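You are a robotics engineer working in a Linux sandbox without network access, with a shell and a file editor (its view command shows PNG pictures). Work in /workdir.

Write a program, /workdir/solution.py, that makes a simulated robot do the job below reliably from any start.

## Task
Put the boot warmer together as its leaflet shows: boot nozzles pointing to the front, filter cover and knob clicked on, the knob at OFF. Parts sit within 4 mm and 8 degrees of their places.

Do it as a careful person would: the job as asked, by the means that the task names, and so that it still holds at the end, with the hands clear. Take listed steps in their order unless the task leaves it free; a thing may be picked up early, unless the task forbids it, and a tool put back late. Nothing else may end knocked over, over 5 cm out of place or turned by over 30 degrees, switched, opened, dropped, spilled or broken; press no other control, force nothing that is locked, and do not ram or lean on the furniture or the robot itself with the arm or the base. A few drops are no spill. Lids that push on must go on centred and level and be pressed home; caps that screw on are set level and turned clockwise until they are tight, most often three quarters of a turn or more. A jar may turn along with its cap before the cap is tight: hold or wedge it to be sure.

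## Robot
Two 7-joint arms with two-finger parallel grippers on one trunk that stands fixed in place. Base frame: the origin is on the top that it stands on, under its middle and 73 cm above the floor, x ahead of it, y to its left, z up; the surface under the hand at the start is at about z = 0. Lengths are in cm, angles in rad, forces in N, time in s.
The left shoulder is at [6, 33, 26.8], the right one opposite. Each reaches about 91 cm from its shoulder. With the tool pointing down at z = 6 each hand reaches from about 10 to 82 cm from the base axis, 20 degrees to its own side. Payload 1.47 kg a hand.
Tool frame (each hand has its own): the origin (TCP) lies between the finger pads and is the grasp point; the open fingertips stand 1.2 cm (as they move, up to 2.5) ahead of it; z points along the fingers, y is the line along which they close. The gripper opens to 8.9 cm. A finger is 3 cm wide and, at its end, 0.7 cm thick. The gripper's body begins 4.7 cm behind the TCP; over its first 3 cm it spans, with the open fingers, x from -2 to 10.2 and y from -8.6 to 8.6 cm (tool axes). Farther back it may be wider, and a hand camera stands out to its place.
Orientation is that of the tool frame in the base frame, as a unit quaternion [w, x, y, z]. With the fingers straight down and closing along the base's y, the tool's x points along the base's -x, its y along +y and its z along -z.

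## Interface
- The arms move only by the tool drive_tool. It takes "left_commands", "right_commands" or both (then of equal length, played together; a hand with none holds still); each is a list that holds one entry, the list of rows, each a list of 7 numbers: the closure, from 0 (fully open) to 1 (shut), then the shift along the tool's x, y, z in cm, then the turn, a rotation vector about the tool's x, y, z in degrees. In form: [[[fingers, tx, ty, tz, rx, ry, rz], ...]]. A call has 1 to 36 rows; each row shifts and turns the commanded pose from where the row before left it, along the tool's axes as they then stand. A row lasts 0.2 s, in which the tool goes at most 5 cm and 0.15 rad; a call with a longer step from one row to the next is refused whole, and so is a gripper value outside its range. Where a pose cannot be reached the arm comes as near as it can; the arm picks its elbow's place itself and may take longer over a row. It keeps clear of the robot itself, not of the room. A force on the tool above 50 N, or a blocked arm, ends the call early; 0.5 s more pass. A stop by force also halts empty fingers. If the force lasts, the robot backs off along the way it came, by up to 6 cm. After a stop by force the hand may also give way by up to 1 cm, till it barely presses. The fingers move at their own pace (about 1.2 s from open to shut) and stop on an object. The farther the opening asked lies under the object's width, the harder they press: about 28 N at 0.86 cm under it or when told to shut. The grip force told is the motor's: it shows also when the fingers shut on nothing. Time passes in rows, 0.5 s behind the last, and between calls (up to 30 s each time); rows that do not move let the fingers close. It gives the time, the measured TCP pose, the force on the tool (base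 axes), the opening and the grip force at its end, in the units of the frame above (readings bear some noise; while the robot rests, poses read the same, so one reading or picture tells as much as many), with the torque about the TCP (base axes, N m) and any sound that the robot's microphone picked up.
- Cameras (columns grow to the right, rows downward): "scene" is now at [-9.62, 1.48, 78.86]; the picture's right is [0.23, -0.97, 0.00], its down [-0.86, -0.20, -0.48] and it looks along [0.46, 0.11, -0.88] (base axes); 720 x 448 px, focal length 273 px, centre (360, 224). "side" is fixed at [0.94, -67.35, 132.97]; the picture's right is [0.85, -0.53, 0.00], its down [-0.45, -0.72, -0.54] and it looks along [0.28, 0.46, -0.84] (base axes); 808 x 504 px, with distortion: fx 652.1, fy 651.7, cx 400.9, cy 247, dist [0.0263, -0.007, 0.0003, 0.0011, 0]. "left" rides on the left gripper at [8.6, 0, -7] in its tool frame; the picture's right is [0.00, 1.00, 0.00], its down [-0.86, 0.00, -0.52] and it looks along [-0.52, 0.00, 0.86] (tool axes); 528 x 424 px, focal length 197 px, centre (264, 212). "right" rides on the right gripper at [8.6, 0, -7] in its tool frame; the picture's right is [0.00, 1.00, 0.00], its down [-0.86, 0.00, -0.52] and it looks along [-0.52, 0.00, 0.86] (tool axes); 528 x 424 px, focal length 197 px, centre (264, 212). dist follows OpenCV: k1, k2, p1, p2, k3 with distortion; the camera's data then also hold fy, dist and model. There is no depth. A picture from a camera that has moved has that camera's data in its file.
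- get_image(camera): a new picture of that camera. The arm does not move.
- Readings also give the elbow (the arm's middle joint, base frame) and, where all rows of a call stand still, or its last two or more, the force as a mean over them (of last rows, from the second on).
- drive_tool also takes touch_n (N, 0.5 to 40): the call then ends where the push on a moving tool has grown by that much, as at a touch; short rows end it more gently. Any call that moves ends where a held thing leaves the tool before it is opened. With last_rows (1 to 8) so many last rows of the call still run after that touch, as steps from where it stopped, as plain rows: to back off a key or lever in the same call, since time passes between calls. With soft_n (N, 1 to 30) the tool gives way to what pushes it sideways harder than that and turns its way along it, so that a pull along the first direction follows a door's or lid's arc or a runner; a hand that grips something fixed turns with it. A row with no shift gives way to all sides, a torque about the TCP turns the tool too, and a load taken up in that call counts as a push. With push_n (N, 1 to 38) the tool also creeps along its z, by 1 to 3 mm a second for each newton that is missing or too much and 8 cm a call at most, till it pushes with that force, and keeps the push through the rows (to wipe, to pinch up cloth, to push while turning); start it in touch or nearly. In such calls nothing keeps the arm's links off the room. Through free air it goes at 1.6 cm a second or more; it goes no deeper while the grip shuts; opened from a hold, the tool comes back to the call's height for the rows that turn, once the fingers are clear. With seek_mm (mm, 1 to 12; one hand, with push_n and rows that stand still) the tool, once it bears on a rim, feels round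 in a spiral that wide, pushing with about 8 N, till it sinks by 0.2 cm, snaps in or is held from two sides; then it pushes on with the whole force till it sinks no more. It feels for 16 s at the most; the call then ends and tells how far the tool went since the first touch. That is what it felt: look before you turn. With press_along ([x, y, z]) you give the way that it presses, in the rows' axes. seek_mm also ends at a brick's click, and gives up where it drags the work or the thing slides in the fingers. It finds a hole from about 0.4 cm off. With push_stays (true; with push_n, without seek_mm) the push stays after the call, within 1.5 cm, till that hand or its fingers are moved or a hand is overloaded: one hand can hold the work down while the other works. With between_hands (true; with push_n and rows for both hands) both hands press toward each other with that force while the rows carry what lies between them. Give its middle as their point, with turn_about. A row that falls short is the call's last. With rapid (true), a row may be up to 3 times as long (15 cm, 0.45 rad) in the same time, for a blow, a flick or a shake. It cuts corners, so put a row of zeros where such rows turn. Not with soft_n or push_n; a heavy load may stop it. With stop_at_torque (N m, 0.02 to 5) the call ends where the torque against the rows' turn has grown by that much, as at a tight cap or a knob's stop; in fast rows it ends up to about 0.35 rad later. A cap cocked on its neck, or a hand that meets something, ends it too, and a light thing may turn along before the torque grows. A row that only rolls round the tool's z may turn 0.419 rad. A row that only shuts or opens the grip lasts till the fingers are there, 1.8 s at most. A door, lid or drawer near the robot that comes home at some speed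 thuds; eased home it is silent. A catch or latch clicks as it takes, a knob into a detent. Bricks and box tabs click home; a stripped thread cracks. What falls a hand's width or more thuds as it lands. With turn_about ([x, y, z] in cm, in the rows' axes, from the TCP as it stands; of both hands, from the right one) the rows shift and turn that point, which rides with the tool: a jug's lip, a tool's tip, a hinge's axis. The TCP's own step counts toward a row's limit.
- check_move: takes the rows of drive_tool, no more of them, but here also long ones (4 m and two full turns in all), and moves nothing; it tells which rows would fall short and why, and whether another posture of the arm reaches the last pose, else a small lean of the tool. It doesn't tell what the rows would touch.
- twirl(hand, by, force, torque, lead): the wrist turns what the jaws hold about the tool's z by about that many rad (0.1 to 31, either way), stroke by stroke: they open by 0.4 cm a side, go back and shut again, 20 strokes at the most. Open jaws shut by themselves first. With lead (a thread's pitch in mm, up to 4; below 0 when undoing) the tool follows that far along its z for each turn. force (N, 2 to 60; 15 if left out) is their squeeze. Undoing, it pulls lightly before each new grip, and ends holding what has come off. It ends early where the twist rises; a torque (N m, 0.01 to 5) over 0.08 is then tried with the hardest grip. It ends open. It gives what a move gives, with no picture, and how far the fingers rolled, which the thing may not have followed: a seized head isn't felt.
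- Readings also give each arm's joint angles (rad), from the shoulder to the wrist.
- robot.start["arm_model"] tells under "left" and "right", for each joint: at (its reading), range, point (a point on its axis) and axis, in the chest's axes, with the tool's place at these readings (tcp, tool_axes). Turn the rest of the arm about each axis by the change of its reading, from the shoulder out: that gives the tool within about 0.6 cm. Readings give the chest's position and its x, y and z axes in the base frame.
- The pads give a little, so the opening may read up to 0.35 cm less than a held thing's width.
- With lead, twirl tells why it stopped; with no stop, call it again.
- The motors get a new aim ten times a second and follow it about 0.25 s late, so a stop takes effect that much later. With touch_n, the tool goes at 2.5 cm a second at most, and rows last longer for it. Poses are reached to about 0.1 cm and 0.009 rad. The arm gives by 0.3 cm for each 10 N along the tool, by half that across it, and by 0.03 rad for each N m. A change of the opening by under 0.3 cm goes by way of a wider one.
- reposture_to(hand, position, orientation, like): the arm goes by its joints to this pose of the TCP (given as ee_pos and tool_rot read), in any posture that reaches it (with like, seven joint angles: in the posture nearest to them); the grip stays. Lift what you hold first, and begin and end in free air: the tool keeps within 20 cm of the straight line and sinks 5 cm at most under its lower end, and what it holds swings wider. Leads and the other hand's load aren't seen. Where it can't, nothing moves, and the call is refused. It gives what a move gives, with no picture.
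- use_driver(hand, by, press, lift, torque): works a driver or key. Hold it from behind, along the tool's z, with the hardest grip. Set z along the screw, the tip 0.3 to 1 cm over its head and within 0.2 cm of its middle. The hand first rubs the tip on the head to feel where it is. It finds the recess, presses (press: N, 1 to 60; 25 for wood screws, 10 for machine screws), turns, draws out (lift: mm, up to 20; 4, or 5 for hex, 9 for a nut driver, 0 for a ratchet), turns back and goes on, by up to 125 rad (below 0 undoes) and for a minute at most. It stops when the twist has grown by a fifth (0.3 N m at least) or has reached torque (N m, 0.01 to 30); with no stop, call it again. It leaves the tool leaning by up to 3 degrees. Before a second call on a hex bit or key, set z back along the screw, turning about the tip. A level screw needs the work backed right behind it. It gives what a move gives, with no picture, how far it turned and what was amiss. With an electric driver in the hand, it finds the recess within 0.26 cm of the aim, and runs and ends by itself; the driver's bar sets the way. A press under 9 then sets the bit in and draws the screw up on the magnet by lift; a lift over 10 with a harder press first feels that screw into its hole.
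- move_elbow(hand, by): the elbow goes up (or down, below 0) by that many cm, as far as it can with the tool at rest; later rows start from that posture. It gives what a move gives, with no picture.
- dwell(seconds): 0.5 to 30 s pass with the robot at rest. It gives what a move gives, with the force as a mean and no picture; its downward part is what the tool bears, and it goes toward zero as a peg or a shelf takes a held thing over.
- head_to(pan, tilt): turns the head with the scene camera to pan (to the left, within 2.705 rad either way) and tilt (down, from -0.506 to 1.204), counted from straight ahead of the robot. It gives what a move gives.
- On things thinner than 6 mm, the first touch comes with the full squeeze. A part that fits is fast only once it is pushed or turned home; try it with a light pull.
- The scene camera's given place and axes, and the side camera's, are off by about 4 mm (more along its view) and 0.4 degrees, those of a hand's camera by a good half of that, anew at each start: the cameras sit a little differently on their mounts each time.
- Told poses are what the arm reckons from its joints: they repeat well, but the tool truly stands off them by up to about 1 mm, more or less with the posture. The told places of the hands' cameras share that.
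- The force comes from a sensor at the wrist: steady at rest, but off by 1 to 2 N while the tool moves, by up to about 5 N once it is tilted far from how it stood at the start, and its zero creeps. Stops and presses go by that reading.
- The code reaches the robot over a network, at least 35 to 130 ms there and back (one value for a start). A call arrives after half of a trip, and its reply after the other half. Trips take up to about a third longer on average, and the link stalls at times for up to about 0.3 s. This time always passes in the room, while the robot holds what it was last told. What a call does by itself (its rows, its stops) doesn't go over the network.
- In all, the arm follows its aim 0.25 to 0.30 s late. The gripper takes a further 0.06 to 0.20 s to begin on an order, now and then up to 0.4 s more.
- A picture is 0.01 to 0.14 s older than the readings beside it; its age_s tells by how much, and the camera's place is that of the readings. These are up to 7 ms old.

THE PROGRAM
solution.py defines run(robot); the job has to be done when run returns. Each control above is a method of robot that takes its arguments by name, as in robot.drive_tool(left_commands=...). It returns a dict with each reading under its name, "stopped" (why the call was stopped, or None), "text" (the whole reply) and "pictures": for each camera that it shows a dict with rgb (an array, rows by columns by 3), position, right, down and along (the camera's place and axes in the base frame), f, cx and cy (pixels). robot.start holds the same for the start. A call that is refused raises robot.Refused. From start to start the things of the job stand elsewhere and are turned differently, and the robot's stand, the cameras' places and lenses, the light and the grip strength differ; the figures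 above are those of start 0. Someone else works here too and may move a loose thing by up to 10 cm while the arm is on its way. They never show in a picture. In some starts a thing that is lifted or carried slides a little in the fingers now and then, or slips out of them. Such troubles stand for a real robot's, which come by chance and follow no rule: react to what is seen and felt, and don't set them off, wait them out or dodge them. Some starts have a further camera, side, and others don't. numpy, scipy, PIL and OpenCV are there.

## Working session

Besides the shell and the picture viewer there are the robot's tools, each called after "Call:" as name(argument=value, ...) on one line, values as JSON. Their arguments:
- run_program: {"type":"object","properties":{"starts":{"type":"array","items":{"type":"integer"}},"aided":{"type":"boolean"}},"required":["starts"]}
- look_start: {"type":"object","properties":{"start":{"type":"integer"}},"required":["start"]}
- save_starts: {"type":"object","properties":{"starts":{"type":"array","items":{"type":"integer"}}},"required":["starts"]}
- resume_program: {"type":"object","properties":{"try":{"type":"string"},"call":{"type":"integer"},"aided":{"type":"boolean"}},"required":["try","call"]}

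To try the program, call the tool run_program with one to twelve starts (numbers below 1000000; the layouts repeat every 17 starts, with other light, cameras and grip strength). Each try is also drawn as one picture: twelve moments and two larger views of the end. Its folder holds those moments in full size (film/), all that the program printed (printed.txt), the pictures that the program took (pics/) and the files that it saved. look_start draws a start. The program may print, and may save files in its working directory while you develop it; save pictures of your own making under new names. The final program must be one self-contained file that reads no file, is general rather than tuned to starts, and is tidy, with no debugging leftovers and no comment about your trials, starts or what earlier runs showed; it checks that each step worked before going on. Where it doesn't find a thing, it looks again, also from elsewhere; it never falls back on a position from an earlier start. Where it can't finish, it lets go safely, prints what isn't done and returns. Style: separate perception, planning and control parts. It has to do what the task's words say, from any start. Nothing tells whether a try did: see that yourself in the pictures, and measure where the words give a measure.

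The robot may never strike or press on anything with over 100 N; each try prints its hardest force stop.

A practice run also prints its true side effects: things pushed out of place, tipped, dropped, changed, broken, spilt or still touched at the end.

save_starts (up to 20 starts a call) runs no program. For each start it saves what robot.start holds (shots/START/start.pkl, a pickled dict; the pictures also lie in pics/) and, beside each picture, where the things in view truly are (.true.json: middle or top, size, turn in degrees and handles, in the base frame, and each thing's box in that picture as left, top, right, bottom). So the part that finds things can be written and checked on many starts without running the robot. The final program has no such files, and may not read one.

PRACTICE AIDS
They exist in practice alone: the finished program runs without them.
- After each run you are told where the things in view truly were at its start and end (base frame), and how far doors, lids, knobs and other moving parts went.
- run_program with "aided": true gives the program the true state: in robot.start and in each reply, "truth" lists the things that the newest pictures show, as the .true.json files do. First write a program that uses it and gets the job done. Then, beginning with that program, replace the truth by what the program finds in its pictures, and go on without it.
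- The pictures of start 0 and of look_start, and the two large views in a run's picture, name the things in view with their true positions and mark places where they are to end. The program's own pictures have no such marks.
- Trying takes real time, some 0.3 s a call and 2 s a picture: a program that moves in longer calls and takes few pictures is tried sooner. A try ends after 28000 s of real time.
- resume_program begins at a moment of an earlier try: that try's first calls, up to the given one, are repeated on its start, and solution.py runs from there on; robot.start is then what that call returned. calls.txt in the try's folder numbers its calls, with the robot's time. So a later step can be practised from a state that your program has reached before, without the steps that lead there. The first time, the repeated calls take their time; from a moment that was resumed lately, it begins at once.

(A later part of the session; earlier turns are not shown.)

View /tmp/m.png

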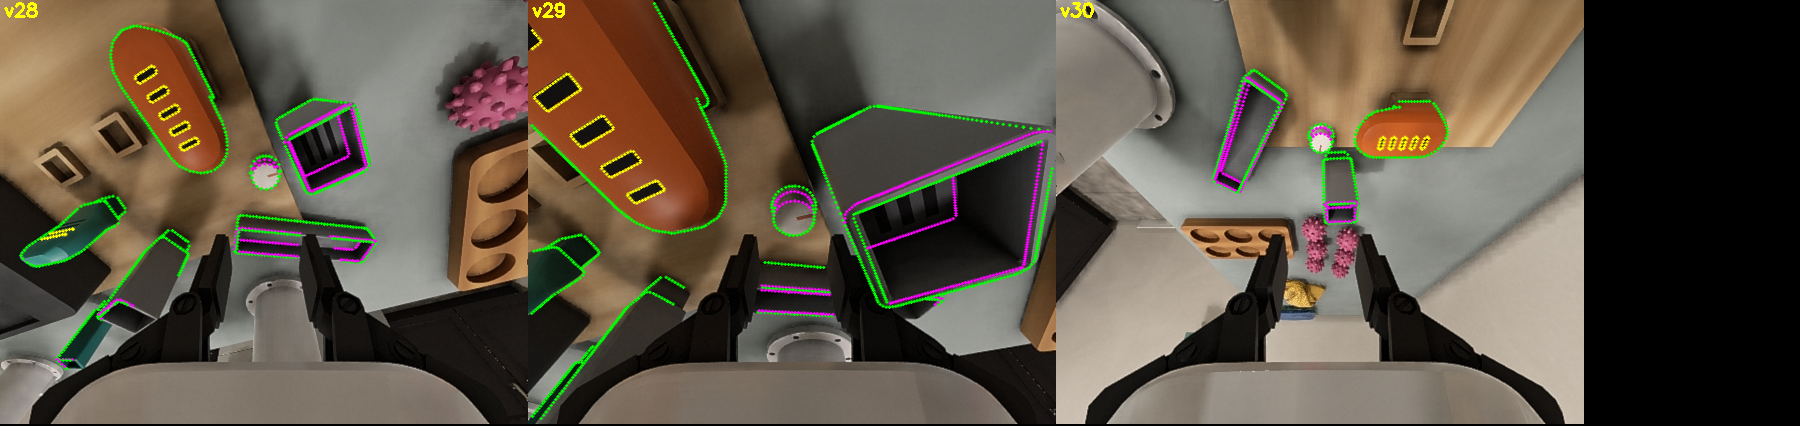

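```bash
cd /workdir && cat src/s30_planning.py
```

```text
# ======================================================================================
# Planning: routes through the room, viewpoints, and how to take each part to its place
# ======================================================================================

CRUISE = 14.5  # between places, the hand and its load stay above the tallest loose part
STAND_OFF = 11.0  # from this far back the hand looks at what it will take or has let go
HOVER = 3.0  # from this far up it aims what it holds
LIFT = 4.5  # this takes a part out of any socket
PLAY = 0.7  # room between an open finger and the part
DETOUR = 2.5  # the drawback of handling a part once more
SELF_MARGIN = 2.4  # the robot lets its hand come no nearer to itself
PARKING = {"left": shift(14, 60, 40) @ turn(Z, 250) @ DOWN, "right": shift(14, -60, 40) @ turn(Z, 110) @ DOWN}


@dataclass(eq=False)
class Leg:
    """A piece of a route: to a posture, with the tool on a straight line or else by the joints."""
    posture: np.ndarray
    by_joints: bool = False


class Mover:
    """An arm in its surroundings, with the fingers at one opening and perhaps a load between them."""

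    def __init__(self, arm, obstacles, other_arm, gap, load=None):
        self.arm, self.hand = arm, hand_boxes(gap)
        self.laden = self.hand + (load or Boxes())
        self.obstacles = obstacles + other_arm + arm.housing
        self.keep_out = (COLUMNS + other_arm.grown(1.0)).grown(SELF_MARGIN)
        around = obstacles + other_arm.grown(SELF_MARGIN)
        self.around_links = around[np.linalg.norm(around.poses[:, :2, 3] - arm.shoulder[:2], axis=1) > 1]

    def lowest(self, tools):
        """How low the hand and its load hang."""
        return (tools[:, 2, :3] @ self.laden.corners().reshape(-1, 3).T).min(1) + tools[:, 2, 3]

    def link_room(self, q):
        """How far the links stay from the obstacles."""
        distances = self.around_links.distance(self.arm.balls(q).reshape(-1, 3)).reshape(len(q), -1)
        return (distances - self.arm.ball_radii).min(1)

    def self_room(self, q):
        """How much farther the hand stays from the robot itself than it has to."""
        return self.hand.clearance(self.arm.tools(q), self.keep_out)

    def room(self, q):
        by_robot = np.minimum(self.link_room(q), self.self_room(q))
        return np.minimum(self.laden.clearance(self.arm.tools(q), self.obstacles), by_robot + 0.7)

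    def _climb(self, q, room):
        """Postures from q straight upward while they keep that much room, and how low the hand hangs in each."""
        T = self.arm.tools(q)
        lowest = self.lowest(T)[0]
        rises = np.arange(0, max(CRUISE + 35 - lowest, 1), 1.25)
        above, reached = self.arm.follow(np.array([shift(z=rise) @ T[0] for rise in rises]), q)
        count = max(np.cumprod(reached & (self.room(above) > room)).sum(), 1)
        return above[:count], lowest + rises[:count]

    def _bends(self, a, b):
        """Postures to pass through on the way from a to b: none, on the straight line, or nearer the robot."""
        yield []
        middle = (a + b) / 2
        A, B, halfway = self.arm.tools([a, b, middle])
        midpoint = np.r_[(A + B)[:2, 3] / 2, max(A[2, 3], B[2, 3])]
        hub = np.array([self.arm.shoulder[0] + 30, 0.8 * self.arm.shoulder[1], midpoint[2] + 4])
        for point in (midpoint, (midpoint + hub) / 2, hub):
            q, reached = self.arm.follow(pose(halfway[:3, :3], point)[None], middle)
            if reached[0]:
                yield [q[0]]

    def _room_along(self, *keys):
        """The least room on the way through some postures."""
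        sweeps = [np.linspace(p, q, int(np.abs(q - p).max() / 0.04) + 2) for p, q in zip(keys, keys[1:])]
        return self.room(np.concatenate(sweeps)).min()

    def route(self, start, goal, least=0.9):
        """Legs that lead up, across and down from one posture to another with at least so much room, or None."""
        ends = np.minimum(self.room(np.array([start, goal])) - 0.15, 0.5)
        if np.abs(goal - start).max() < 0.2 and self._room_along(start, goal) > ends.min():
            return [Leg(goal)]
        (up, up_levels), (down, down_levels) = self._climb(start, ends[0]), self._climb(goal, ends[1])
        steps = sorted({(min(up_levels.searchsorted(CRUISE + rise), len(up) - 1),
                         min(down_levels.searchsorted(CRUISE + rise), len(down) - 1))
                        for rise in (0, 5, 10, 15, 20, 27, 35)})
        best, most = None, least
        for i, j in steps:
            for bend in self._bends(up[i], down[j]):
                room = self._room_along(up[i], *bend, down[j])
                if room > most:
                    across = [Leg(q, by_joints=True) for q in (*bend, down[j])]
                    best, most = [Leg(up[i])] * bool(i) + across + [Leg(goal)] * bool(j), room + 0.2
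                if room > 2.5:
                    return best
        return best

    def _sidesteps(self, q):
        """Short, straight legs out of a tight spot, the one that ends with the most room first."""
        T, least, ends = self.arm.tools(q)[0], min(self.room(q[None])[0] - 0.15, 0.5), []
        for azimuth, elevation in itertools.product(range(0, 360, 45), (10, 45)):
            way = apply(turn(Z, azimuth) @ turn(Y, -elevation), X)
            path, reached = self.arm.follow(np.array([shift(*distance * way) @ T for distance in range(1, 13)]), q)
            room = self.room(path)
            count = np.cumprod(reached & (room > least)).sum()
            if count > 3:
                ends.append((room[count - 1], Leg(path[count - 1])))
        yield from ([leg] for _, leg in sorted(ends, key=lambda end: -end[0])[:3])

    def any_route(self, start, haven, goal):
        """A route that, failing a direct one, calls at a safe posture, sidesteps first, or makes do with less room."""
        for least in (0.9, 0.5):
            onward = cache(lambda: self.route(haven, goal, least))
            for lead in itertools.chain([[]], self._sidesteps(start)):
                here = lead[-1].posture if lead else start
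                direct = self.route(here, goal, least)
                if direct:
                    return lead + direct
                out = onward() and self.route(here, haven, least)
                if out:
                    return lead + out + onward()
        return None


def viewpoint(target, distance, azimuth, elevation, lead=12.0):
    """The tool pose whose camera stands at this bearing from the target.

    The target then shows lead degrees off the tool's axis, toward the fingers.
    """
    bearing = turn(Z, azimuth) @ turn(Y, 90 - elevation)
    T = bearing @ turn(Y, -lead) @ turn(X, 180)
    T[:3, 3] = target + distance * bearing[:3, 2] - T[:3, :3] @ CAMERA_MOUNT[:3, 3]
    return T


def opening_for(width):
    return min(width + 2 * PLAY, OPEN_GAP)


def reaching_hand(width):
    """The room that the hand takes up while it comes in along its axis and shuts on that width."""
    opening = opening_for(width)
    palms = [palm_boxes(opening).at(shift(z=-back)) for back in np.linspace(0, STAND_OFF, 4)]
    return sum(palms, finger_boxes(opening) + finger_boxes(width)[[0, 4]])


# Where on the pads a part's grip point may lie: to the side, and behind the tips.
PAD_SPOTS = [(0, 0.6), (0.6, 0.6), (-0.6, 0.6), (0, 0.15), (1.1, 0.4), (-1.1, 0.4)]


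def pad_drawback(kind, grasps, width):
    """Grows as the pads bear on less of the part, and farther from the line along which it is pushed home."""
    cells = ground_grid((-1.35, 1.4), (0.15, 2.6), 0.3).reshape(-1, 3)
    pad = np.c_[cells[:, 0], cells[:, 2], fingertip(width) - cells[:, 1]]
    points = pad @ grasps[:, :3, :3].transpose(0, 2, 1) + grasps[:, None, :3, 3]
    bearing = kind.boxes.distance(points.reshape(-1, 3)).reshape(len(grasps), -1) < 0
    area = 0.09 * bearing.sum(1) + 1e-6
    centre = 0.09 * (points * bearing[..., None]).sum(1) / area[:, None]
    return np.where(area > 0.6, 3 / area + 0.4 * np.hypot(centre[:, 0], centre[:, 1]), np.inf)


@cache
def grasps_of(kind):
    """For each width: tool poses in the part's frame and their drawbacks, by approach and by spot on the pads."""
    groups = {}
    for axis, width, drawback, points in kind.grips:
        first = X if abs(axis @ Z) > 0.9 else -Z
        for (rank, point), side, angle in itertools.product(enumerate(points), (1, -1), range(0, 360, 15)):
            z = apply(turn(axis, angle), first)
            T = pose(np.array([np.cross(side * axis, z), side * axis, z]).T, point)
            row = [(T @ shift(-aside, 0, behind - fingertip(width)), drawback + 0.05 * rank + 0.2 * abs(aside))
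                   for aside, behind in PAD_SPOTS]
            groups.setdefault(width, []).append(row)
    grasps = {}
    for width, rows in groups.items():
        poses, costs = (np.array([[entry[k] for entry in row] for row in rows]) for k in (0, 1))
        flat = poses.reshape(-1, 4, 4)
        free = ((palm_boxes(width).clearance(flat, kind.boxes, 1) > 0.6)
                & (finger_boxes(width + 0.3).clearance(flat, kind.boxes, 1) > 0))
        grasps[width] = poses, costs + np.where(free, pad_drawback(kind, flat, width), np.inf).reshape(costs.shape)
    return grasps


def crowding(room, wanted, least):
    """The drawback of having so little room."""
    return np.where(room > least, 3 * np.maximum(1 - room / wanted, 0) ** 2, np.inf)


@dataclass
class Transfer:
    """A way to take a thing to a goal. The grasp is the tool's pose in the part's frame."""
    cost: float
    side: str
    thing: Thing
    grasp: np.ndarray
    width: float
    goal: np.ndarray
    at_pick: np.ndarray
    at_goal: np.ndarray
    place: Place = None
    backs_out: bool = False
    drags: bool = False

    @property
    def pick(self):
        return self.thing.pose @ self.grasp

    @property
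    def lifted(self):
        """Where the route sets off: straight above the pick, or back along the fingers if something overhangs it."""
        return shift(z=LIFT) @ self.pick @ shift(z=-STAND_OFF * self.backs_out)

    @property
    def clear_of_part(self):
        """How far back from the pick the fingertips are still short of the part."""
        skin = apply(inverse(self.grasp), self.thing.kind.skin)
        return min(fingertip(self.width) - skin[np.abs(skin[:, 0]) < 2.2, 2].min() + 2.0, STAND_OFF - 3)

    @property
    def load(self):
        return self.thing.kind.boxes.at(inverse(self.grasp))

    @property
    def release(self):
        return self.goal @ self.grasp

    @property
    def hover(self):
        return shift(z=HOVER + (self.place.slide if self.place else 0)) @ self.release


class Planner:
    """Chooses grasps and viewpoints. It reckons with one arm at work and the other one parked."""

    def __init__(self, arms):
        self.arms = arms
        self.parked = {side: arm.solve(PARKING[side][None])[0][0] for side, arm in arms.items()}
        self.shoulders = sum((arm.housing for arm in arms.values()), Boxes())
        self.mishaps = []  # hands, and tool poses that have brought them trouble

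    def _mover(self, scene, side, without, gap, load=None, other_arm=None):
        other = other_side(side)
        other_arm = other_arm or self.arms[other].boxes(self.parked[other]) + hand_boxes(OPEN_GAP).at(PARKING[other])
        return Mover(self.arms[side], scene.ground + scene.wall + scene.solids(without), other_arm, gap, load)

    def _wariness(self, side, tools):
        """The drawback of poses that are like those which have brought trouble."""
        drawback = np.zeros(len(tools))
        for hand, T in self.mishaps:
            near = np.linalg.norm(tools[:, :3, 3] - T[:3, 3], axis=1) < 6
            angles = np.linalg.norm(rotation_vector(tools[:, :3, :3] @ T[:3, :3].T), axis=1)
            alike = np.maximum(1 - angles / 0.8, 0)
            drawback += near * (0.4 + 1.6 * alike if hand == side else 0.6 * alike)
        return drawback

    @staticmethod
    def _stance(scene, tools, width):
        """The drawback of the hand's slant: infinite if it points upward or the fingertips meet the ground."""
        slant = np.arccos(np.clip(-tools[..., 2, 2], -1, 1))
        corners = np.array([(x, y, fingertip(width), 1) for x in (-1.6, 1.6)
                            for y in np.array([-1, 1]) * (opening_for(width) / 2 + 0.75)])
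        tips = np.einsum("...ij,cj->...ci", tools[..., :3, :], corners)
        above = (tips[..., 2] - scene.height(tips.reshape(-1, 3)).reshape(tips.shape[:-1])).min(-1)
        return np.where((slant < 1.65) & (above > 0.15), 1.2 * slant ** 2 + 0.6 * slant ** 4, np.inf)

    def cramp(self, scene, thing, tools, width):
        """The drawback of what stands around the hand at these poses."""
        hand = reaching_hand(width)
        others = scene.fixtures() + scene.wall + self.shoulders + boxes_of(t for t in scene.loose if t is not thing)
        floor = scene.ground + (BASE_BOXES + BASE_FITTINGS).at(scene.base)
        return (crowding(hand.clearance(tools, others, 1.5), 1.5, 0.25)
                + crowding(hand.clearance(tools, boxes_of(scene.assembled()), 0.8), 0.8, 0.15)
                + crowding(hand.clearance(tools, floor, 0.3), 0.3, 0.03) / 3
                + crowding(palm_boxes(opening_for(width)).clearance(tools, floor, 1.5), 1.5, 0.4))

    def _postures(self, scene, side, thing, tools, width):
        """The arm's postures for some tool poses, and their drawbacks."""
        q, strain = self.arms[side].solve(tools)
        mover = self._mover(scene, side, thing, opening_for(width))
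        crossing = np.maximum(-np.sign(self.arms[side].shoulder[1]) * tools[:, 1, 3], 0)
        return q, (strain + crowding(mover.link_room(q), 3.0, 0.0) + crowding(mover.self_room(q), 0.8, 0.0) / 2
                   + 0.015 * crossing + self._wariness(side, tools))

    def _options(self, scene, thing, goals, place):
        for width, (grasps, costs) in grasps_of(thing.kind).items():
            costs = costs + self._stance(scene, thing.pose @ grasps, width)
            usable = np.isfinite(costs)
            costs[usable] += self.cramp(scene, thing, thing.pose @ grasps[usable], width)
            grasps, costs = (values[np.isfinite(costs).any(1)] for values in (grasps, costs))
            if not len(grasps):
                continue
            both = np.array([costs + self._stance(scene, goal @ grasps, width) for goal in goals])
            for side in self.arms:
                at_pick, effort = self._postures(scene, side, thing, thing.pose @ grasps[:, 0], width)
                totals = both.min(2) + effort
                ranks = totals.argsort(1).argsort(1)
                g, n = np.nonzero(np.isfinite(totals) & (ranks < max(400 // len(goals), 25)))
                if not len(n):
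                    continue
                chosen = grasps[n, both[g, n].argmin(1)]
                at_goal, effort = self._postures(scene, side, thing, goals[g] @ chosen, width)
                totals = (totals[g, n] + effort + self.cramp(scene, thing, goals[g] @ chosen, width)
                          + 0.04 * ((at_goal - at_pick[n]) ** 2).sum(1))
                for k in np.nonzero(np.isfinite(totals))[0]:
                    yield Transfer(totals[k], side, thing, chosen[k], width, goals[g[k]], at_pick[n[k]], at_goal[k],
                                   place)

    def _rehearse(self, scene, transfer):
        """Whether the arm can do every leg of a transfer."""
        arm, back = self.arms[transfer.side], shift(z=-STAND_OFF)
        stops = [transfer.pick @ back, shift(z=LIFT) @ transfer.pick, transfer.lifted, transfer.pick,
                 transfer.hover, transfer.release @ back]
        q, reached = arm.follow(np.array(stops), np.repeat([transfer.at_pick, transfer.at_goal], (4, 2), 0))
        empty = self._mover(scene, transfer.side, None, opening_for(transfer.width))
        laden = self._mover(scene, transfer.side, transfer.thing, transfer.width, transfer.load)
        if not reached.all() or min(empty.link_room(q).min(), empty.self_room(q).min()) < 0:
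            return False
        if not transfer.drags and (laden.room(np.r_[np.linspace(q[1], q[2], 5), q[4:5]]).min() < 0.2
                                   or laden.route(q[2], q[4]) is None):
            return False
        return all(empty.route(self.parked[transfer.side], q[k]) is not None for k in (0, 5))

    def _best(self, scene, options, rank=lambda option: option.cost):
        """The best of some transfers that works. Those that are much like one that doesn't are passed over."""
        failed = []
        for option in sorted(options, key=rank):
            postures = np.r_[option.at_pick, option.at_goal]
            if any(np.abs(postures - other).max() < 0.08 for other in failed):
                continue
            for way in (option, replace(option, backs_out=True)):
                if self._rehearse(scene, way):
                    return way
            failed.append(postures)
            if len(failed) > 40:
                break
        return None

    def _fittings(self, scene, thing, place):
        if thing.kind is KNOB and thing.pose[2, 2] < 0.7:
            return []
        return list(self._options(scene, thing, np.array([scene.base @ place.pose @ S for S in place.turns]), place))

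    @staticmethod
    def free_spots(scene, thing, count=4):
        """Level spots with room around them, well apart."""
        points = apply(scene.board, ground_grid((-24, 26), (-70, 70), 2.0)).reshape(-1, 3)
        points[:, 2] = scene.height(points)
        reach = np.ptp(thing.kind.shape.vertices, axis=0).max() / 2 + 1
        rim = [points + reach * turn(Z, angle)[:3, 0] for angle in range(0, 360, 45)]
        level = np.all([(scene.height(p) == points[:, 2]) & (scene.table.distance(p * [1, 1, 0] - 4 * Z) < -0.9)
                        for p in rim], 0) & (points[:, 2] < 2)
        room = np.minimum(scene.solids(thing).distance(points + Z), -scene.table.grown((0, 0, 50)).distance(points) + 3)
        appeal = np.minimum(room, 14) - 0.03 * np.abs(points - thing.middle).sum(1)
        appeal[~level | (room <= reach + 1)] = -np.inf
        spots = []
        while len(spots) < count and np.isfinite(appeal.max()):
            spots.append(points[appeal.argmax()])
            appeal[np.linalg.norm(points - spots[-1], axis=1) < 12] = -np.inf
        return spots

    def _set_downs(self, scene, thing, rest):
        """Transfers that leave a thing resting in a certain way on a free spot."""
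        turns = [rest @ S for S in thing.kind.symmetries]
        turns = [T for k, T in enumerate(turns) if not any(T[2, :3] @ other[2, :3] > 0.95 for other in turns[:k])]
        goals = [shift(*spot) @ turn(Z, yaw) @ T for spot in self.free_spots(scene, thing)
                 for yaw in range(0, 360, 45) for T in turns]
        return list(self._options(scene, thing, np.array(goals), None)) if goals else []

    def _effort_from(self, scene, thing, T, place):
        """How hard a thing would be to fit if it lay elsewhere: at once, or after standing it up."""
        moved = Thing(thing.kind, T)
        scene = replace(scene, loose=[moved if other is thing else other for other in scene.loose])
        direct = min((option.cost for option in self._fittings(scene, moved, place)), default=np.inf)
        return direct if direct < np.inf or T[2, 2] > 0.9 else 2 * DETOUR + 10 * np.arccos(T[2, 2])

    def _regrasp(self, scene, thing, place):
        """The best transfer that sets a thing down to be gripped anew, its cost including what follows.

        The thing is stood up or left on the same side. Only if that is of little help is it laid on another.
        """
        kind, candidates = thing.kind, []
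        now = max(kind.rests, key=lambda rest: max((rest @ S)[2, :3] @ thing.pose[2, :3] for S in kind.symmetries))
        for rest in sorted(kind.rests, key=lambda rest: (rest is not now and rest[2, 2] < 0.99, -rest[2, 2])):
            upright = rest[2, 2] > 0.99
            if not upright and rest is not now and any(other.cost < 4 * DETOUR for other in candidates):
                break
            by_heading = {}
            for option in sorted(self._set_downs(scene, thing, rest), key=lambda option: option.cost):
                by_heading.setdefault(() if upright else tuple(option.goal[:2, 2].round(1)), []).append(option)
            for best in filter(None, (self._best(scene, options[:8]) for options in by_heading.values())):
                effort = self._effort_from(scene, thing, best.goal, place)
                candidates.append(replace(best, cost=best.cost + DETOUR + effort))
        return min(candidates, key=lambda option: option.cost, default=None)

    def _clearing(self, scene, thing, place):
        """The best transfer that takes a neighbour out of a thing's way, its cost including what follows."""
        candidates = []
        for other in scene.loose:
            if other is not thing and np.linalg.norm(other.middle - thing.middle) < 14:
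                cleared = replace(scene, loose=[t for t in scene.loose if t is not other])
                effort = self._effort_from(cleared, thing, thing.pose, place)
                best = effort < 2 * DETOUR and self._best(scene, self._set_downs(scene, other, other.kind.rests[0]))
                if best:
                    candidates.append(replace(best, cost=best.cost + DETOUR + effort))
        return min(candidates, key=lambda option: option.cost, default=None)

    def _slides(self, scene, thing):
        """Level, free shifts that bring a thing into more open surroundings, the best first."""
        solids = scene.solids(thing) + scene.wall
        shifts = np.array([apply(turn(Z, angle), way * X) for way in (4, 8, 12, 16) for angle in range(0, 360, 20)])
        over = thing.middle + np.r_[[0 * X], shifts][:, None] + np.outer((0, 6, 12), Z)
        openness = np.minimum((solids + self.shoulders).distance(over.reshape(-1, 3)), 12).reshape(-1, 3).mean(1)
        gains = openness[1:] - openness[0] - 0.1 * np.linalg.norm(shifts, axis=1)
        least = thing.kind.boxes.clearance(thing.pose[None], solids, 0.9)[0] - 0.1
        skin = apply(thing.pose, thing.kind.skin[::5])
        for k in np.argsort(-gains)[:(gains > 0.5).sum()]:
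            path = np.outer(np.linspace(0.1, 1, 10), shifts[k])
            swept = (skin + path[:, None]).reshape(-1, 3)
            if (thing.kind.boxes.clearance(np.array([shift(*p) @ thing.pose for p in path]), solids, 1).min() > least
                    and scene.height(swept).max() <= scene.height(skin).max()
                    and not np.ptp(scene.height(skin + shifts[k]))
                    and scene.table.distance(swept * [1, 1, 0] - 2.5 * Z).max() < -2):
                yield shifts[k]

    def _drag(self, scene, thing):
        """A transfer that slides a thing into the open, with the shut fingertips pressing on its top."""
        eye = apply(thing.pose, thing.kind.mass_centre) + 20 * Z
        top = eye - Z * min(thing.boxes.depth(eye, -Z[None])[0], 20)
        leans = [turn(Z, azimuth) @ turn(Y, slant) @ DOWN @ turn(Z, roll) for azimuth in range(0, 360, 30)
                 for slant in (0, 15, 30, 45) for roll in range(0, 360, 90)]
        lowest_corners = [shift(*np.sign(T[2, :2].round(2)) * (1.5, 0.7), -fingertip(0)) for T in leans]
        tools = shift(*top) @ np.array(leans) @ np.array(lowest_corners)
        costs = 2 * (1 + tools[:, 2, 2]) + self.cramp(scene, thing, tools, 0)
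        tools, costs = tools[np.isfinite(costs)], costs[np.isfinite(costs)]
        for offset in itertools.islice(self._slides(scene, thing), 8 * bool(len(tools))):
            moved = shift(*offset)
            totals = costs + sum(self.cramp(scene, thing, shift(*offset * k / 4) @ tools, 0) for k in range(1, 5))
            options = []
            for side in self.arms:
                at_pick, first = self._postures(scene, side, thing, tools, 0)
                at_goal, last = self._postures(scene, side, thing, moved @ tools, 0)
                sums = totals + first + last + np.where(np.abs(at_goal - at_pick).max(1) < 1, 0, np.inf)
                options += [Transfer(sums[k], side, thing, inverse(thing.pose) @ tools[k], 0, moved @ thing.pose,
                                     at_pick[k], at_goal[k], drags=True) for k in np.nonzero(np.isfinite(sums))[0]]
            best = self._best(scene, options)
            if best:
                return best
        return None

    def put_aside(self, scene, transfer, joints):
        """The same transfer with a new goal: a free spot, on which the part rests as it did before."""
        kind, side = transfer.thing.kind, transfer.side
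        spots = [shift(*spot) @ turn(Z, yaw) @ shift(*-transfer.thing.middle) @ transfer.thing.pose
                 for spot in self.free_spots(scene, transfer.thing, 8) for yaw in range(0, 360, 30)]
        goals = np.array([settled(kind, T, scene) for T in spots]).reshape(-1, 4, 4)
        q, effort = self._postures(scene, side, None, goals @ transfer.grasp, transfer.width)
        effort += self.cramp(scene, None, shift(z=0.5) @ goals @ transfer.grasp, transfer.width)
        laden = self._mover(scene, side, None, transfer.width, transfer.load)
        for k in np.argsort(effort)[:min(np.isfinite(effort).sum(), 30)]:
            aside = replace(transfer, goal=goals[k], at_goal=q[k], place=None)
            above, reached = self.arms[side].follow(aside.hover[None], q[k])
            if reached[0] and laden.any_route(joints, self.parked[side], above[0]):
                return aside
        return None

    @staticmethod
    def _outlooks(mover, targets, blockers, distances, elevations):
        """Poses from which a hand's camera sees some points, with their postures, lines of sight and drawbacks."""
        middle = targets.mean(0)
        tools = np.array([viewpoint(middle, distance, azimuth, elevation) for distance in distances
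                          for elevation in elevations for azimuth in range(0, 360, 30)])
        eyes = (tools @ CAMERA_MOUNT)[:, :3, 3]
        hidden = np.array([blockers.hide(eye, targets).mean() for eye in eyes])
        q, strain = mover.arm.solve(tools)
        safe = (mover.lowest(tools) > CRUISE - 1) & (mover.room(q) > 2.5)
        costs = strain + 2 * hidden + np.linalg.norm(eyes - middle, axis=1) / 20
        return tools, q, unit(middle - eyes), np.where(safe, costs, np.inf)

    def viewpoints(self, scene, point, sides, load=None, count=3):
        """A hand, and poses from which it sees a point from different sides. Earlier sides are favoured."""
        targets = point + np.array([Z, 2 * X, -2 * X, 2 * Y, -2 * Y]) + Z
        blockers = scene.solids()[scene.solids().distances(point[None])[:, 0] > 2.5]
        tours = []
        for rank, side in enumerate(sides):
            mover = self._mover(scene, side, None, OPEN_GAP, load)
            tools, q, sights, costs = self._outlooks(mover, targets, blockers, (27, 34), (58, 72))
            chosen, total = [], 0.5 * rank
            while len(chosen) < count and np.isfinite(costs.min()):
                chosen.append(costs.argmin())
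                total += costs.min() - 10
                costs = costs + 4 * np.maximum(1 - np.linalg.norm(sights - sights[chosen[-1]], axis=1) / 0.7, 0)
            tours.append((total, side, [tools[k] for k in sorted(chosen, key=lambda k: q[k, 6])]))
        return min(tours, key=lambda tour: tour[0])[1:]

    def side_viewpoints(self, scene, transfer, holder):
        """Poses from which the other hand sees a hovering part and its goal from the side, the best first."""
        kind, hover = transfer.thing.kind, transfer.hover
        mover = self._mover(scene, other_side(transfer.side), None, OPEN_GAP, None, holder + transfer.load.at(hover))
        foot = (hover @ inverse(transfer.grasp))[:3, 3]
        targets = foot + np.outer((-HOVER + 0.5, -1, 0, 1, 0.6 * kind.shape.middle[2], kind.shape.middle[2]), Z)
        tools, _, sights, costs = self._outlooks(mover, targets, scene.solids() + holder, (21, 27, 34), (20, 35, 50))
        own_sight = unit(foot - (hover @ CAMERA_MOUNT)[:3, 3])
        costs += 2 * (sights @ own_sight) ** 2 - (sights @ hover[:3, 1]) ** 2
        return tools[np.argsort(costs)[:min(np.isfinite(costs).sum(), 6)]]

    def next_transfer(self, scene, place, busy):
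        """What to do next to fill a place: fit a part, or first make that easier. The busy hand is favoured."""
        things = [thing for thing in scene.loose if thing.kind is place.kind]
        options = [option for thing in things for option in self._fittings(scene, thing, place)]
        plans = [self._best(scene, options, lambda option: option.cost - 0.2 * (option.side == busy))]
        for detour, thing in itertools.product((self._clearing, self._regrasp), things):
            if min((plan.cost for plan in plans if plan), default=np.inf) > 2 * DETOUR:
                plans.append(detour(scene, thing, place))
        if not any(plans):
            plans = [self._drag(scene, thing) for thing in things]
        return min(filter(None, plans), key=lambda plan: plan.cost, default=None)
```

```bash
cd /workdir && cat src/s00_geometry.py; sed -n '1,/^def fingertip/p' src/s10_models.py
```

```text
"""Puts the boot warmer together in the order of its leaflet.

The file has five parts: geometry and models, perception, planning, control, and the job itself.
Lengths are in cm and forces in N. A pose is a 4 x 4 matrix in the robot's base frame.
"""
import contextlib
import itertools
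from collections import Counter
from dataclasses import dataclass, field, replace
from functools import cache, cached_property

import cv2
import numpy as np
from scipy import ndimage
from scipy.linalg import block_diag
from scipy.spatial import ConvexHull
from scipy.spatial.transform import Rotation

# ======================================================================================
# Geometry
# ======================================================================================

X, Y, Z = np.eye(3)
HANDS = ("left", "right")


def other_side(side):
    return "right" if side == "left" else "left"


def pose(rotation=None, position=(0, 0, 0)):
    T = np.eye(4)
    if rotation is not None:
        T[:3, :3] = rotation
    T[:3, 3] = position
    return T


def shift(x=0.0, y=0.0, z=0.0):
    return pose(None, (x, y, z))


def turn(axis, degrees):
    return pose(Rotation.from_rotvec(np.asarray(axis, float) * np.radians(degrees)).as_matrix())


def inverse(T):
    return pose(T[:3, :3].T, -T[:3, :3].T @ T[:3, 3])


def apply(T, points):
    return np.asarray(points, float) @ T[:3, :3].T + T[:3, 3]


def unit(v):
    return v / (np.linalg.norm(v, axis=-1, keepdims=True) + 1e-12)


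def heading(direction):
    return np.degrees(np.arctan2(direction[1], direction[0]))


def rotation_vector(R):
    return Rotation.from_matrix(R).as_rotvec()


def nudge(T, twist, pivot):
    """T moved by twist[:3] and turned by the rotation vector twist[3:] about the pivot."""
    R = Rotation.from_rotvec(twist[3:]).as_matrix()
    return pose(R, pivot + twist[:3] - R @ pivot) @ T


def twist_between(A, B, point=(0, 0, 0)):
    """The twist that takes pose A to pose B, measured at a point that rides with them."""
    return np.r_[apply(B, point) - apply(A, point), rotation_vector(B[:3, :3] @ A[:3, :3].T)]


def separation(A, B, point=(0, 0, 0)):
    """How far two poses lie apart, in cm and degrees."""
    twist = twist_between(A, B, point)
    return np.linalg.norm(twist[:3]), np.degrees(np.linalg.norm(twist[3:]))


def between(A, B, share):
    return nudge(A, share * twist_between(A, B), A[:3, 3])


def aligned(T, direction, target, pivot):
    """T turned about a point of its own by the least angle that lays one of its directions on the target."""
    now = T[:3, :3] @ direction
    axis = np.cross(now, target)
    angle = np.arctan2(np.linalg.norm(axis), now @ target)
    return nudge(T, np.r_[0, 0, 0, unit(axis) * angle], apply(T, pivot))


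DOWN = turn(Y, 180)


class Boxes:
    """Oriented boxes, for tests of distance and of the line of sight."""

    def __init__(self, poses=(), halves=()):
        self.poses = np.array(poses, float).reshape(-1, 4, 4)
        self.halves = np.array(halves, float).reshape(-1, 3)

    @classmethod
    def spanning(cls, *spans):
        """Boxes along the axes, each given as (x0, x1, y0, y1, z0, z1)."""
        spans = np.array(spans, float).reshape(-1, 3, 2)
        return cls([pose(None, s.mean(1)) for s in spans], np.abs(spans[:, :, 1] - spans[:, :, 0]) / 2)

    def __add__(self, other):
        return Boxes(np.concatenate([self.poses, other.poses]), np.concatenate([self.halves, other.halves]))

    def __len__(self):
        return len(self.halves)

    def __getitem__(self, which):
        return Boxes(self.poses[which], self.halves[which])

    def at(self, T):
        return Boxes(T @ self.poses, self.halves)

    def grown(self, by):
        return Boxes(self.poses, np.maximum(self.halves + by, 0.01))

    def _local(self, points):
        return (points[None] - self.poses[:, None, :3, 3]) @ self.poses[:, :3, :3]

    def distances(self, points):
        """Signed distances, boxes by points."""
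        over = np.abs(self._local(points)) - self.halves[:, None]
        outside = np.maximum(over, 0)
        return np.sqrt(np.einsum("bpk,bpk->bp", outside, outside)) + np.minimum(over.max(2), 0)

    def distance(self, points):
        """The signed distance from each point to the nearest box."""
        return self.distances(points).min(0) if len(self) else np.full(len(points), np.inf)

    def near(self, point, radius):
        return self[self.distances(np.asarray(point, float)[None])[:, 0] < radius]

    def hide(self, eye, points):
        """Which points are hidden from the eye."""
        return self.depth(eye, points - eye) < 1

    def depth(self, eye, rays):
        """After how many of its own lengths each ray from the eye meets a box."""
        depth = np.full(len(rays), np.inf)
        if not len(rays):
            return depth
        directions = unit(rays)
        offsets = self.poses[:, :3, 3] - eye
        spread = np.linalg.norm(self.halves, axis=1) / np.linalg.norm(offsets, axis=1)
        widest = np.where(spread < 1, np.sqrt(np.maximum(1 - spread ** 2, 0)), -1)
        box, ray = np.nonzero(unit(offsets) @ directions.T >= widest[:, None])
        origins = np.einsum("bk,bkj->bj", -offsets, self.poses[:, :3, :3])[box]
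        local = np.einsum("pk,pkj->pj", rays[ray], self.poses[box, :3, :3]) + 1e-12
        a, b = (-self.halves[box] - origins) / local, (self.halves[box] - origins) / local
        enter, leave = np.minimum(a, b).max(1), np.maximum(a, b).min(1)
        hit = (enter < leave) & (enter > 0)
        np.minimum.at(depth, ray[hit], enter[hit])
        return depth

    def corners(self):
        signs = np.array(list(itertools.product((-1, 1), repeat=3)))
        return (signs * self.halves[:, None]) @ self.poses[:, :3, :3].transpose(0, 2, 1) + self.poses[:, None, :3, 3]

    def surface(self, spacing):
        """Points spread over the faces."""
        points = []
        for T, half in zip(self.poses, self.halves):
            ticks = [np.linspace(-1, 1, int(np.ceil(2 * h / spacing)) + 1) for h in half]
            grid = np.stack(np.meshgrid(*ticks), -1).reshape(-1, 3)
            points.append(apply(T, grid[np.abs(grid).max(1) > 0.999] * half))
        return np.concatenate(points)

    def gaps(self, frames, others, limit):
        """How far these boxes, carried to each frame, stay from each of the others, up to a limit."""
        gaps = np.full((len(frames), len(others)), float(limit))
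        if not len(self) or not gaps.size:
            return gaps
        poses = frames[:, None] @ self.poses
        rough = others.distances(poses[..., :3, 3].reshape(-1, 3)).reshape(len(others), len(frames), len(self))
        k, n, m = np.nonzero(rough - np.linalg.norm(self.halves, axis=1) < limit)
        A, B = poses[n, m], others.poses[k]
        R = A[:, :3, :3].transpose(0, 2, 1) @ B[:, :3, :3]
        offset = (B[:, None, :3, 3] - A[:, None, :3, 3]) @ A[:, :3, :3]
        theirs = R.transpose(0, 2, 1)
        across = np.cross(np.eye(3)[None, :, None], theirs[:, None]).reshape(-1, 9, 3) + 1e-6 * X
        axes = np.concatenate([np.broadcast_to(np.eye(3), R.shape), theirs, unit(across)], 1)
        apart = (np.abs((axes * offset).sum(2)) - (np.abs(axes) * self.halves[m, None]).sum(2)
                 - (np.abs(axes @ R) * others.halves[k, None]).sum(2))
        np.minimum.at(gaps, (n, k), apart.max(1))
        return gaps

    def clearance(self, frames, others, limit=4.0):
        """How far these boxes, carried to each frame, stay from the nearest of the others."""
        chunks = np.array_split(frames, len(frames) // 100 + 1)
        return np.concatenate([self.gaps(chunk, others, limit).min(1, initial=limit) for chunk in chunks])


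class Shape:
    """A skin over a stack of rounded rectangles, with dark patches on it.

    A ring is (z, half length in x, half length in y, corner radius, offset in x). The rings listed in
    creases show as lines from inside the outline too. A patch is (middle, half side u, half side v),
    and faces along u x v.
    """

    def __init__(self, rings, creases=(), patches=(), steps=3):
        loops = [self._ring(steps, *ring) for ring in rings]
        n = len(loops[0])
        self.vertices = np.concatenate(loops + [[loops[0].mean(0), loops[-1].mean(0)]])
        last, faces = n * (len(loops) - 1), []
        for i in range(n):
            j = (i + 1) % n
            faces += [(last + n, j, i), (last + n + 1, last + i, last + j)]
            for k in range(0, last, n):
                faces += [(k + i, k + j, k + n + j), (k + i, k + n + j, k + n + i)]
        self.faces = np.array(faces)
        a, b, c = self.vertices[self.faces].transpose(1, 0, 2)
        self.normals = unit(np.cross(b - a, c - a))
        sides = {}
        for f, face in enumerate(faces):
            for i, j in zip(face, face[1:] + face[:1]):
                sides.setdefault((min(i, j), max(i, j)), [0, 0])[i > j] = f
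        edges, pairs = np.array(list(sides)), np.array(list(sides.values()))
        ends, normals = self.vertices[edges], self.normals[pairs]
        bend = np.einsum("ij,ij->i", np.cross(normals[:, 0], normals[:, 1]), unit(ends[:, 1] - ends[:, 0]))
        is_crease = (edges[:, 0] // n == edges[:, 1] // n) & np.isin(edges[:, 0] // n, creases)
        shown = (bend > 1e-3) | is_crease
        self.edges, self.edge_normals, self.is_crease = ends[shown], normals[shown], is_crease[shown]
        outlines = [np.array(m) + np.array([[-1, -1], [1, -1], [1, 1], [-1, 1]]) @ np.array([u, v], float)
                    for m, u, v in patches]
        self.marks = np.array([(o[i], o[(i + 1) % 4]) for o in outlines for i in range(4)]).reshape(-1, 2, 3)
        self.mark_normals = np.array([unit(np.cross(u, v)) for _, u, v in patches for _ in range(4)]).reshape(-1, 3)
        self.middle = (self.vertices.min(0) + self.vertices.max(0)) / 2

    def hides(self, eye, points):
        """Which of its own points the shape hides from the eye."""
        corners = self.vertices[self.faces] - eye
        front = np.einsum("ij,ij->i", self.normals, corners[:, 0]) < 0
        corners, normals, rays = corners[front], self.normals[front], points - eye
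        covered = rays @ normals.T - np.einsum("ij,ij->i", normals, corners[:, 0]) < -0.03
        for k in range(3):
            covered &= rays @ np.cross(corners[:, k], corners[:, k - 1]).T > 0
        return covered.any(1)

    @staticmethod
    def _ring(steps, z, a, b, r, offset=0.0):
        angles = np.radians(np.linspace(0, 90, steps))
        points = []
        for k, (sx, sy) in enumerate(((1, 1), (-1, 1), (-1, -1), (1, -1))):
            for t in angles + k * np.pi / 2:
                points.append((offset + sx * (a - r + 1e-3) + r * np.cos(t), sy * (b - r + 1e-3) + r * np.sin(t), z))
        return np.array(points)


# ======================================================================================
# Models: the parts, the base, the things around them, and the hand
# ======================================================================================

PLUG = 2.2  # length of every square plug
BASE_TOP = 7.0
BOARD_TOP = 1.2


@dataclass(eq=False)
class Kind:
    """A kind of part. Its frame has the origin at the foot, and the base's axes once it is fitted.

    A grip is (closing axis, width, drawback, points of the part that may lie between the pads, the best first).
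    """
    name: str
    colour: str
    shape: Shape
    boxes: Boxes
    symmetries: list
    grips: list
    mass_centre: tuple
    skin: np.ndarray = field(init=False)
    rests: list = field(init=False)

    def __post_init__(self):
        self.skin = self.boxes.grown(-0.15).surface(0.9)
        self.rests = self._resting_poses()

    def nearest_twin(self, T, reference):
        """Of the poses that look like T, the one turned least from the reference."""
        return max((T @ S for S in self.symmetries), key=lambda twin: np.sum(twin[:3, :3] * reference[:3, :3]))

    def _resting_poses(self):
        """The poses in which the part can lie on level ground, its middle over the origin."""
        vertices, rests = self.shape.vertices, []
        hull = ConvexHull(vertices)
        planes = hull.equations[np.unique(hull.equations.round(2), axis=0, return_index=True)[1]]
        for plane in sorted(planes, key=lambda p: p[2]):
            down = plane[:3]
            T = turn(X, 180) if down[2] > 0.999 else aligned(pose(), down, -Z, (0, 0, 0))
            foot = apply(T, vertices[vertices @ down + plane[3] > -0.06])[:, :2]
            margin = -(ConvexHull(foot, qhull_options="QJ").equations @ [*apply(T, self.mass_centre)[:2], 1]).max()
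            known = any((R @ S)[2, :3] @ -down > 0.95 for R in rests for S in self.symmetries)
            if margin > 0.15 and not known:
                x, y, _ = apply(T, self.shape.middle)
                rests.append(shift(-x, -y, -apply(T, vertices)[:, 2].min()) @ T)
        return rests


def row_of(count, pitch, along, middle, u, v):
    return [(np.array(middle) + along * pitch * (i - (count - 1) / 2), u, v) for i in range(count)]


def plug_rings(half):
    return [(0, half - 0.08, half - 0.08, 0.12), (0.15, half, half, 0.12), (PLUG, half, half, 0.12)]


def spins(count):
    return [turn(Z, 360 * k / count) for k in range(count)]


def tube(name, colour, half, plug, length):
    wall, mouth, floor = half - 0.03, plug + 0.14, plug + 0.04
    shape = Shape(plug_rings(plug) + [(PLUG, wall, wall, 0.4), (length, wall, wall, 0.4),
                                      (length, mouth, mouth, 0.05), (length - PLUG - 0.2, floor, floor, 0.05)],
                  creases=(3, 4, 5, 6))
    points = [(0, 0, length - depth) for depth in (2.4, 1.5, 3.6, 4.8, 6.0, 7.0)]
    return Kind(name, colour, shape,
                Boxes.spanning((-half, half, -half, half, PLUG, length), (-plug, plug, -plug, plug, 0, PLUG)),
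                spins(4), [(X, 2 * half, 0, points), (Y, 2 * half, 0, points)], (0, 0, length / 2))


BOOT_TUBE = tube("boot tube", "grey", 2.1, 1.69, 10.8)
GLOVE_TUBE = tube("glove tube", "teal", 1.5, 1.1, 9.6)
PADDLE = Kind(
    "glove paddle", "teal",
    Shape(plug_rings(1.1) + [(PLUG, 1.5, 1.5, 0.3), (2.75, 1.5, 1.5, 0.3), (4.8, 0.9, 2.6, 0.85),
                             (8.0, 0.9, 2.6, 0.85), (9.0, 0.8, 2.1, 0.75), (9.5, 0.52, 1.07, 0.45)],
          creases=(3,), steps=4,
          patches=[p for s in (1, -1) for p in row_of(4, 0.8, Z, (s * 0.91, 0, 6.4), (0, s * 1.4, 0), (0, 0, 0.16))]),
    Boxes.spanning((-0.9, 0.9, -2.6, 2.6, 4.2, 8.7), (-0.8, 0.8, -1.8, 1.8, 8.7, 9.5),
                   (-1.4, 1.4, -1.7, 1.7, PLUG, 4.2), (-1.1, 1.1, -1.1, 1.1, 0, PLUG)),
    spins(2),
    [(X, 1.8, 0, [(0, 0, 6.6), (0, 0, 7.6)]), (Y, 5.2, 1, [(0, 0, 6.4), (0, 0, 7.2), (0, 0, 5.6)]),
     (X, 2.2, 3, [(0, 0, 0.6)]), (Y, 2.2, 3, [(0, 0, 0.6)])],
    (0, 0, 4.9))
NOZZLE = Kind(
    "boot nozzle", "orange",
    Shape(plug_rings(1.69) + [(PLUG, 2.1, 2.1, 0.3), (3.46, 2.1, 2.1, 0.3), (4.6, 4.46, 2.3, 2.2, -1.6),
                              (5.72, 4.7, 2.3, 2.25, -1.95), (6.52, 4.44, 2.06, 2.0, -1.78),
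                              (7.0, 3.3, 1.22, 1.1, -1.83)],
          creases=(3,), steps=5, patches=row_of(5, 1.1, X, (-1.84, 0, 7.01), (0.2, 0, 0), (0, 0.7, 0))),
    Boxes.spanning((-5.2, 2.0, -2.3, 2.3, 4.1, 7.0), (-6.6, 2.8, -1.5, 1.5, 4.4, 6.7),
                   (-2.1, 2.1, -2.1, 2.1, PLUG, 4.1), (-1.7, 1.7, -1.7, 1.7, 0, PLUG)),
    spins(1),
    [(Y, 4.6, 0, [(-0.5, 0, 4.7), (-0.5, 0, 5.4), (-1.8, 0, 5.2), (-3.0, 0, 5.2)]), (Z, 7.0, 2, [(-0.3, 0, 3.5)])],
    (-1.0, 0, 4.1))
FILTER = Kind(
    "air filter", "white",
    Shape([(0, 0.7, 3.3, 0.07), (5, 0.7, 3.3, 0.07)], creases=(0, 1),
          patches=[p for s in (1, -1) for p in row_of(7, 0.8, Y, (s * 0.71, 0, 2.5), (0, s * 0.28, 0), (0, 0, 1.9))]),
    Boxes.spanning((-0.7, 0.7, -3.3, 3.3, 0, 5)),
    spins(2) + [shift(z=5) @ turn(axis, 180) for axis in (X, Y)],
    [(X, 1.4, 0, [(0, y, z) for y in (0, 1.5, -1.5) for z in (4.65, 0.35)] + [(0, y, 2.5) for y in (2.3, -2.3)]),
     (Y, 6.6, 1, [(0, 0, z) for z in (4.4, 0.6, 3.5, 1.5, 2.5)]), (Z, 5.0, 1, [(0, y, 2.5) for y in (0, 2, -2)])],
    (0, 0, 2.5))
COVER = Kind(
    "filter cover", "orange",
    Shape([(1.9, 1.12, 3.8, 0.02), (0, 1.12, 3.8, 0.02), (0, 1.5, 4.1, 0.28), (2.0, 1.5, 4.1, 0.28),
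           (2.2, 1.3, 3.9, 0.15)],
          creases=(1, 2), patches=row_of(7, 0.9, Y, (0, 0, 2.21), (0.8, 0, 0), (0, 0.2, 0))),
    Boxes.spanning((-1.5, 1.5, -4.1, 4.1, 0, 2.2)),
    spins(2),
    [(X, 3.0, 0, [(0, y, 1.2) for y in (0, 1.5, -1.5, 3, -3)]), (Y, 8.2, 2, [(0, 0, 1.2)]),
     (Z, 2.2, 1, [(0, y, 1.1) for y in (0, 3, -3)])],
    (0, 0, 1.3))
KNOB = Kind(
    "timer knob", "white",
    Shape([(z, r, r, r) for z, r in ((1.2, 0.4), (0, 0.4), (0, 1.7), (0.4, 1.7), (0.42, 1.44), (1.9, 1.44))],
          creases=(1, 4, 5), steps=5),
    Boxes([turn(Z, a) @ shift(z=0.95) for a in (0, 45, 90, 135)], [(1.45, 0.6, 0.95)] * 4),
    spins(24),
    [(turn(Z, a)[:3, 0], 3.1, 0, [(0, 0, 1.05)]) for a in range(0, 180, 15)],
    (0, 0, 0.9))
TROUGH = Kind(
    "drip trough", "grey",
    Shape([(0, 2.17, 8.97, 0.4), (2.4, 2.2, 9.0, 0.4), (2.4, 1.93, 8.73, 0.2), (0.3, 1.9, 8.7, 0.2)],
          creases=(1, 2, 3)),
    Boxes.spanning((-2.2, 2.2, -9, 9, 0, 2.4)),
    spins(2),
    [(X, 4.4, 0, [(0, y, z) for y in (0, 2, -2, 4, -4, 6.5, -6.5) for z in (1.85, 1.2)]),
     (Z, 2.4, 1, [(0, y, 1.2) for y in (0, 4, -4)])],
    (0, 0, 1.0))
STOCK = [(NOZZLE, 2), (COVER, 1), (PADDLE, 2), (GLOVE_TUBE, 2), (FILTER, 1), (KNOB, 1), (TROUGH, 1), (BOOT_TUBE, 4)]

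# The base's frame lies under its middle: x toward its back, y to the left as seen from its front.
BOOT_SOCKETS = [(6.6, 5.2), (6.6, -5.2)]
GLOVE_SOCKETS = [(1.0, 12.2), (1.0, -12.2)]
FILTER_SLOT, KNOB_PIN, TROUGH_RECESS = (-0.5, 4.2), (-0.5, -5.2), (-6.8, 0.0)
BASE = Shape([(0, 10, 15, 1.2), (BASE_TOP, 10, 15, 1.2)], creases=(1,), steps=4,
             patches=[((*at, BASE_TOP), (a, 0, 0), (0, b, 0)) for at, a, b in
                      [(s, 1.74, 1.74) for s in BOOT_SOCKETS] + [(s, 1.14, 1.14) for s in GLOVE_SOCKETS]
                      + [(TROUGH_RECESS, 2.29, 9.09)]])
BASE_BOXES = Boxes.spanning((-10, 10, -15, 15, 0, BASE_TOP))
BASE_FITTINGS = Boxes.spanning((-1.6, 0.6, 0.5, 7.9, 7, 7.4), (-0.9, -0.1, -5.6, -4.8, 7, 8.1))


@dataclass(eq=False)
class Place:
    """Where a part ends, in the base's frame.

    It slides the last stretch down into or over what holds it. Below the height rim, no rim can stop it any more.
    """
    name: str
    kind: Kind
    pose: np.ndarray
    slide: float = PLUG
    rim: float = 1.2
    below: "Place" = None
    clicks: bool = False

    @property
    def turns(self):
        """The ways round in which the part is right: the knob has its pointer to show OFF."""
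        return [pose()] if self.kind is KNOB else self.kind.symmetries


def plugged_into_base(name, kind, sockets):
    return [Place(f"{side} {name}", kind, shift(*at, BASE_TOP - PLUG)) for side, at in zip(HANDS, sockets)]


def plugged_into_tubes(name, kind, tubes):
    return [Place(f"{side} {name}", kind, tube.pose @ shift(z=tube.kind.shape.vertices[:, 2].max() - PLUG), below=tube)
            for side, tube in zip(HANDS, tubes)]


LOWER_TUBES = plugged_into_base("lower boot tube", BOOT_TUBE, BOOT_SOCKETS)
UPPER_TUBES = plugged_into_tubes("upper boot tube", BOOT_TUBE, LOWER_TUBES)
GLOVE_TUBES = plugged_into_base("glove tube", GLOVE_TUBE, GLOVE_SOCKETS)
PLACES = [  # in the leaflet's order
    Place("air filter", FILTER, shift(*FILTER_SLOT, BASE_TOP - 3.45), slide=3.85, rim=2.1),
    Place("filter cover", COVER, shift(*FILTER_SLOT, BASE_TOP), slide=1.55, rim=0.3, clicks=True),
    Place("knob", KNOB, shift(*KNOB_PIN, BASE_TOP), slide=1.1, rim=0.4, clicks=True),
    Place("drip trough", TROUGH, shift(*TROUGH_RECESS, BASE_TOP - 1.0), slide=1.0, rim=0.4),
    *LOWER_TUBES,
    *UPPER_TUBES,
    *plugged_into_tubes("boot nozzle", NOZZLE, UPPER_TUBES),
    *GLOVE_TUBES,
    *plugged_into_tubes("glove paddle", PADDLE, GLOVE_TUBES),
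]

BOARD = Shape([(0, 16.5, 44, 0.05), (BOARD_TOP, 16.5, 44, 0.05)])
BOARD_BOXES = Boxes.spanning((-16.5, 16.5, -44, 44, 0, BOARD_TOP))
CRADLES = Boxes([shift(x, side * y, 2.0) for side in (1, -1) for x, y in ((1.1, 22.5), (1.1, 30.5), (2.1, 39.0))],
                [(half, half, 0.8) for _ in range(2) for half in (1.7, 1.7, 2.3)])

# The leaflet is a panel that leans back on a stand. Its frame lies under the panel's lower edge.
LEAFLET_PANEL = shift(z=0.6) @ turn(Y, 30)
LEAFLET = Shape([(0, 0.1, 21, 0.02), (30, 0.1, 21, 0.02)], creases=(1,))
LEAFLET_BOXES = (Boxes.spanning((-0.1, 0.5, -21, 21, 0, 30)).at(LEAFLET_PANEL)
                 + Boxes.spanning((0, 19.3, -21, 21, 0, 0.6), (6, 19.3, -19, 19, 0, 9), (12, 19.3, -19, 19, 9, 20)))

# The robot's own fixed parts: the columns of the arms and the camera mast between them.
COLUMNS = Boxes([shift(6, y, z) @ turn(Z, a) for y in (33, -33) for z in (13, 0.6) for a in (0, 45, 90, 135)],
                [half for _ in range(2) for half in [(4.9, 2.1, 13)] * 4 + [(6.3, 2.6, 0.6)] * 4])
MAST = (Boxes.spanning((-5, 5, -5, 5, 0, 6), (-12, 6, -4, 4, 6, 13))
        + Boxes.spanning((-2, 2, -2, 2, 0, 75)).at(shift(z=12) @ turn(Y, -14)))

OPEN_GAP = 8.89
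CAMERA_MOUNT = pose(Rotation.from_matrix(np.array([[0, 1, 0], [-0.8557, 0, -0.5175], [-0.5175, 0, 0.8557]]).T)
                    .as_matrix(), (8.6, 0, -7))


def fingertip(gap):
```

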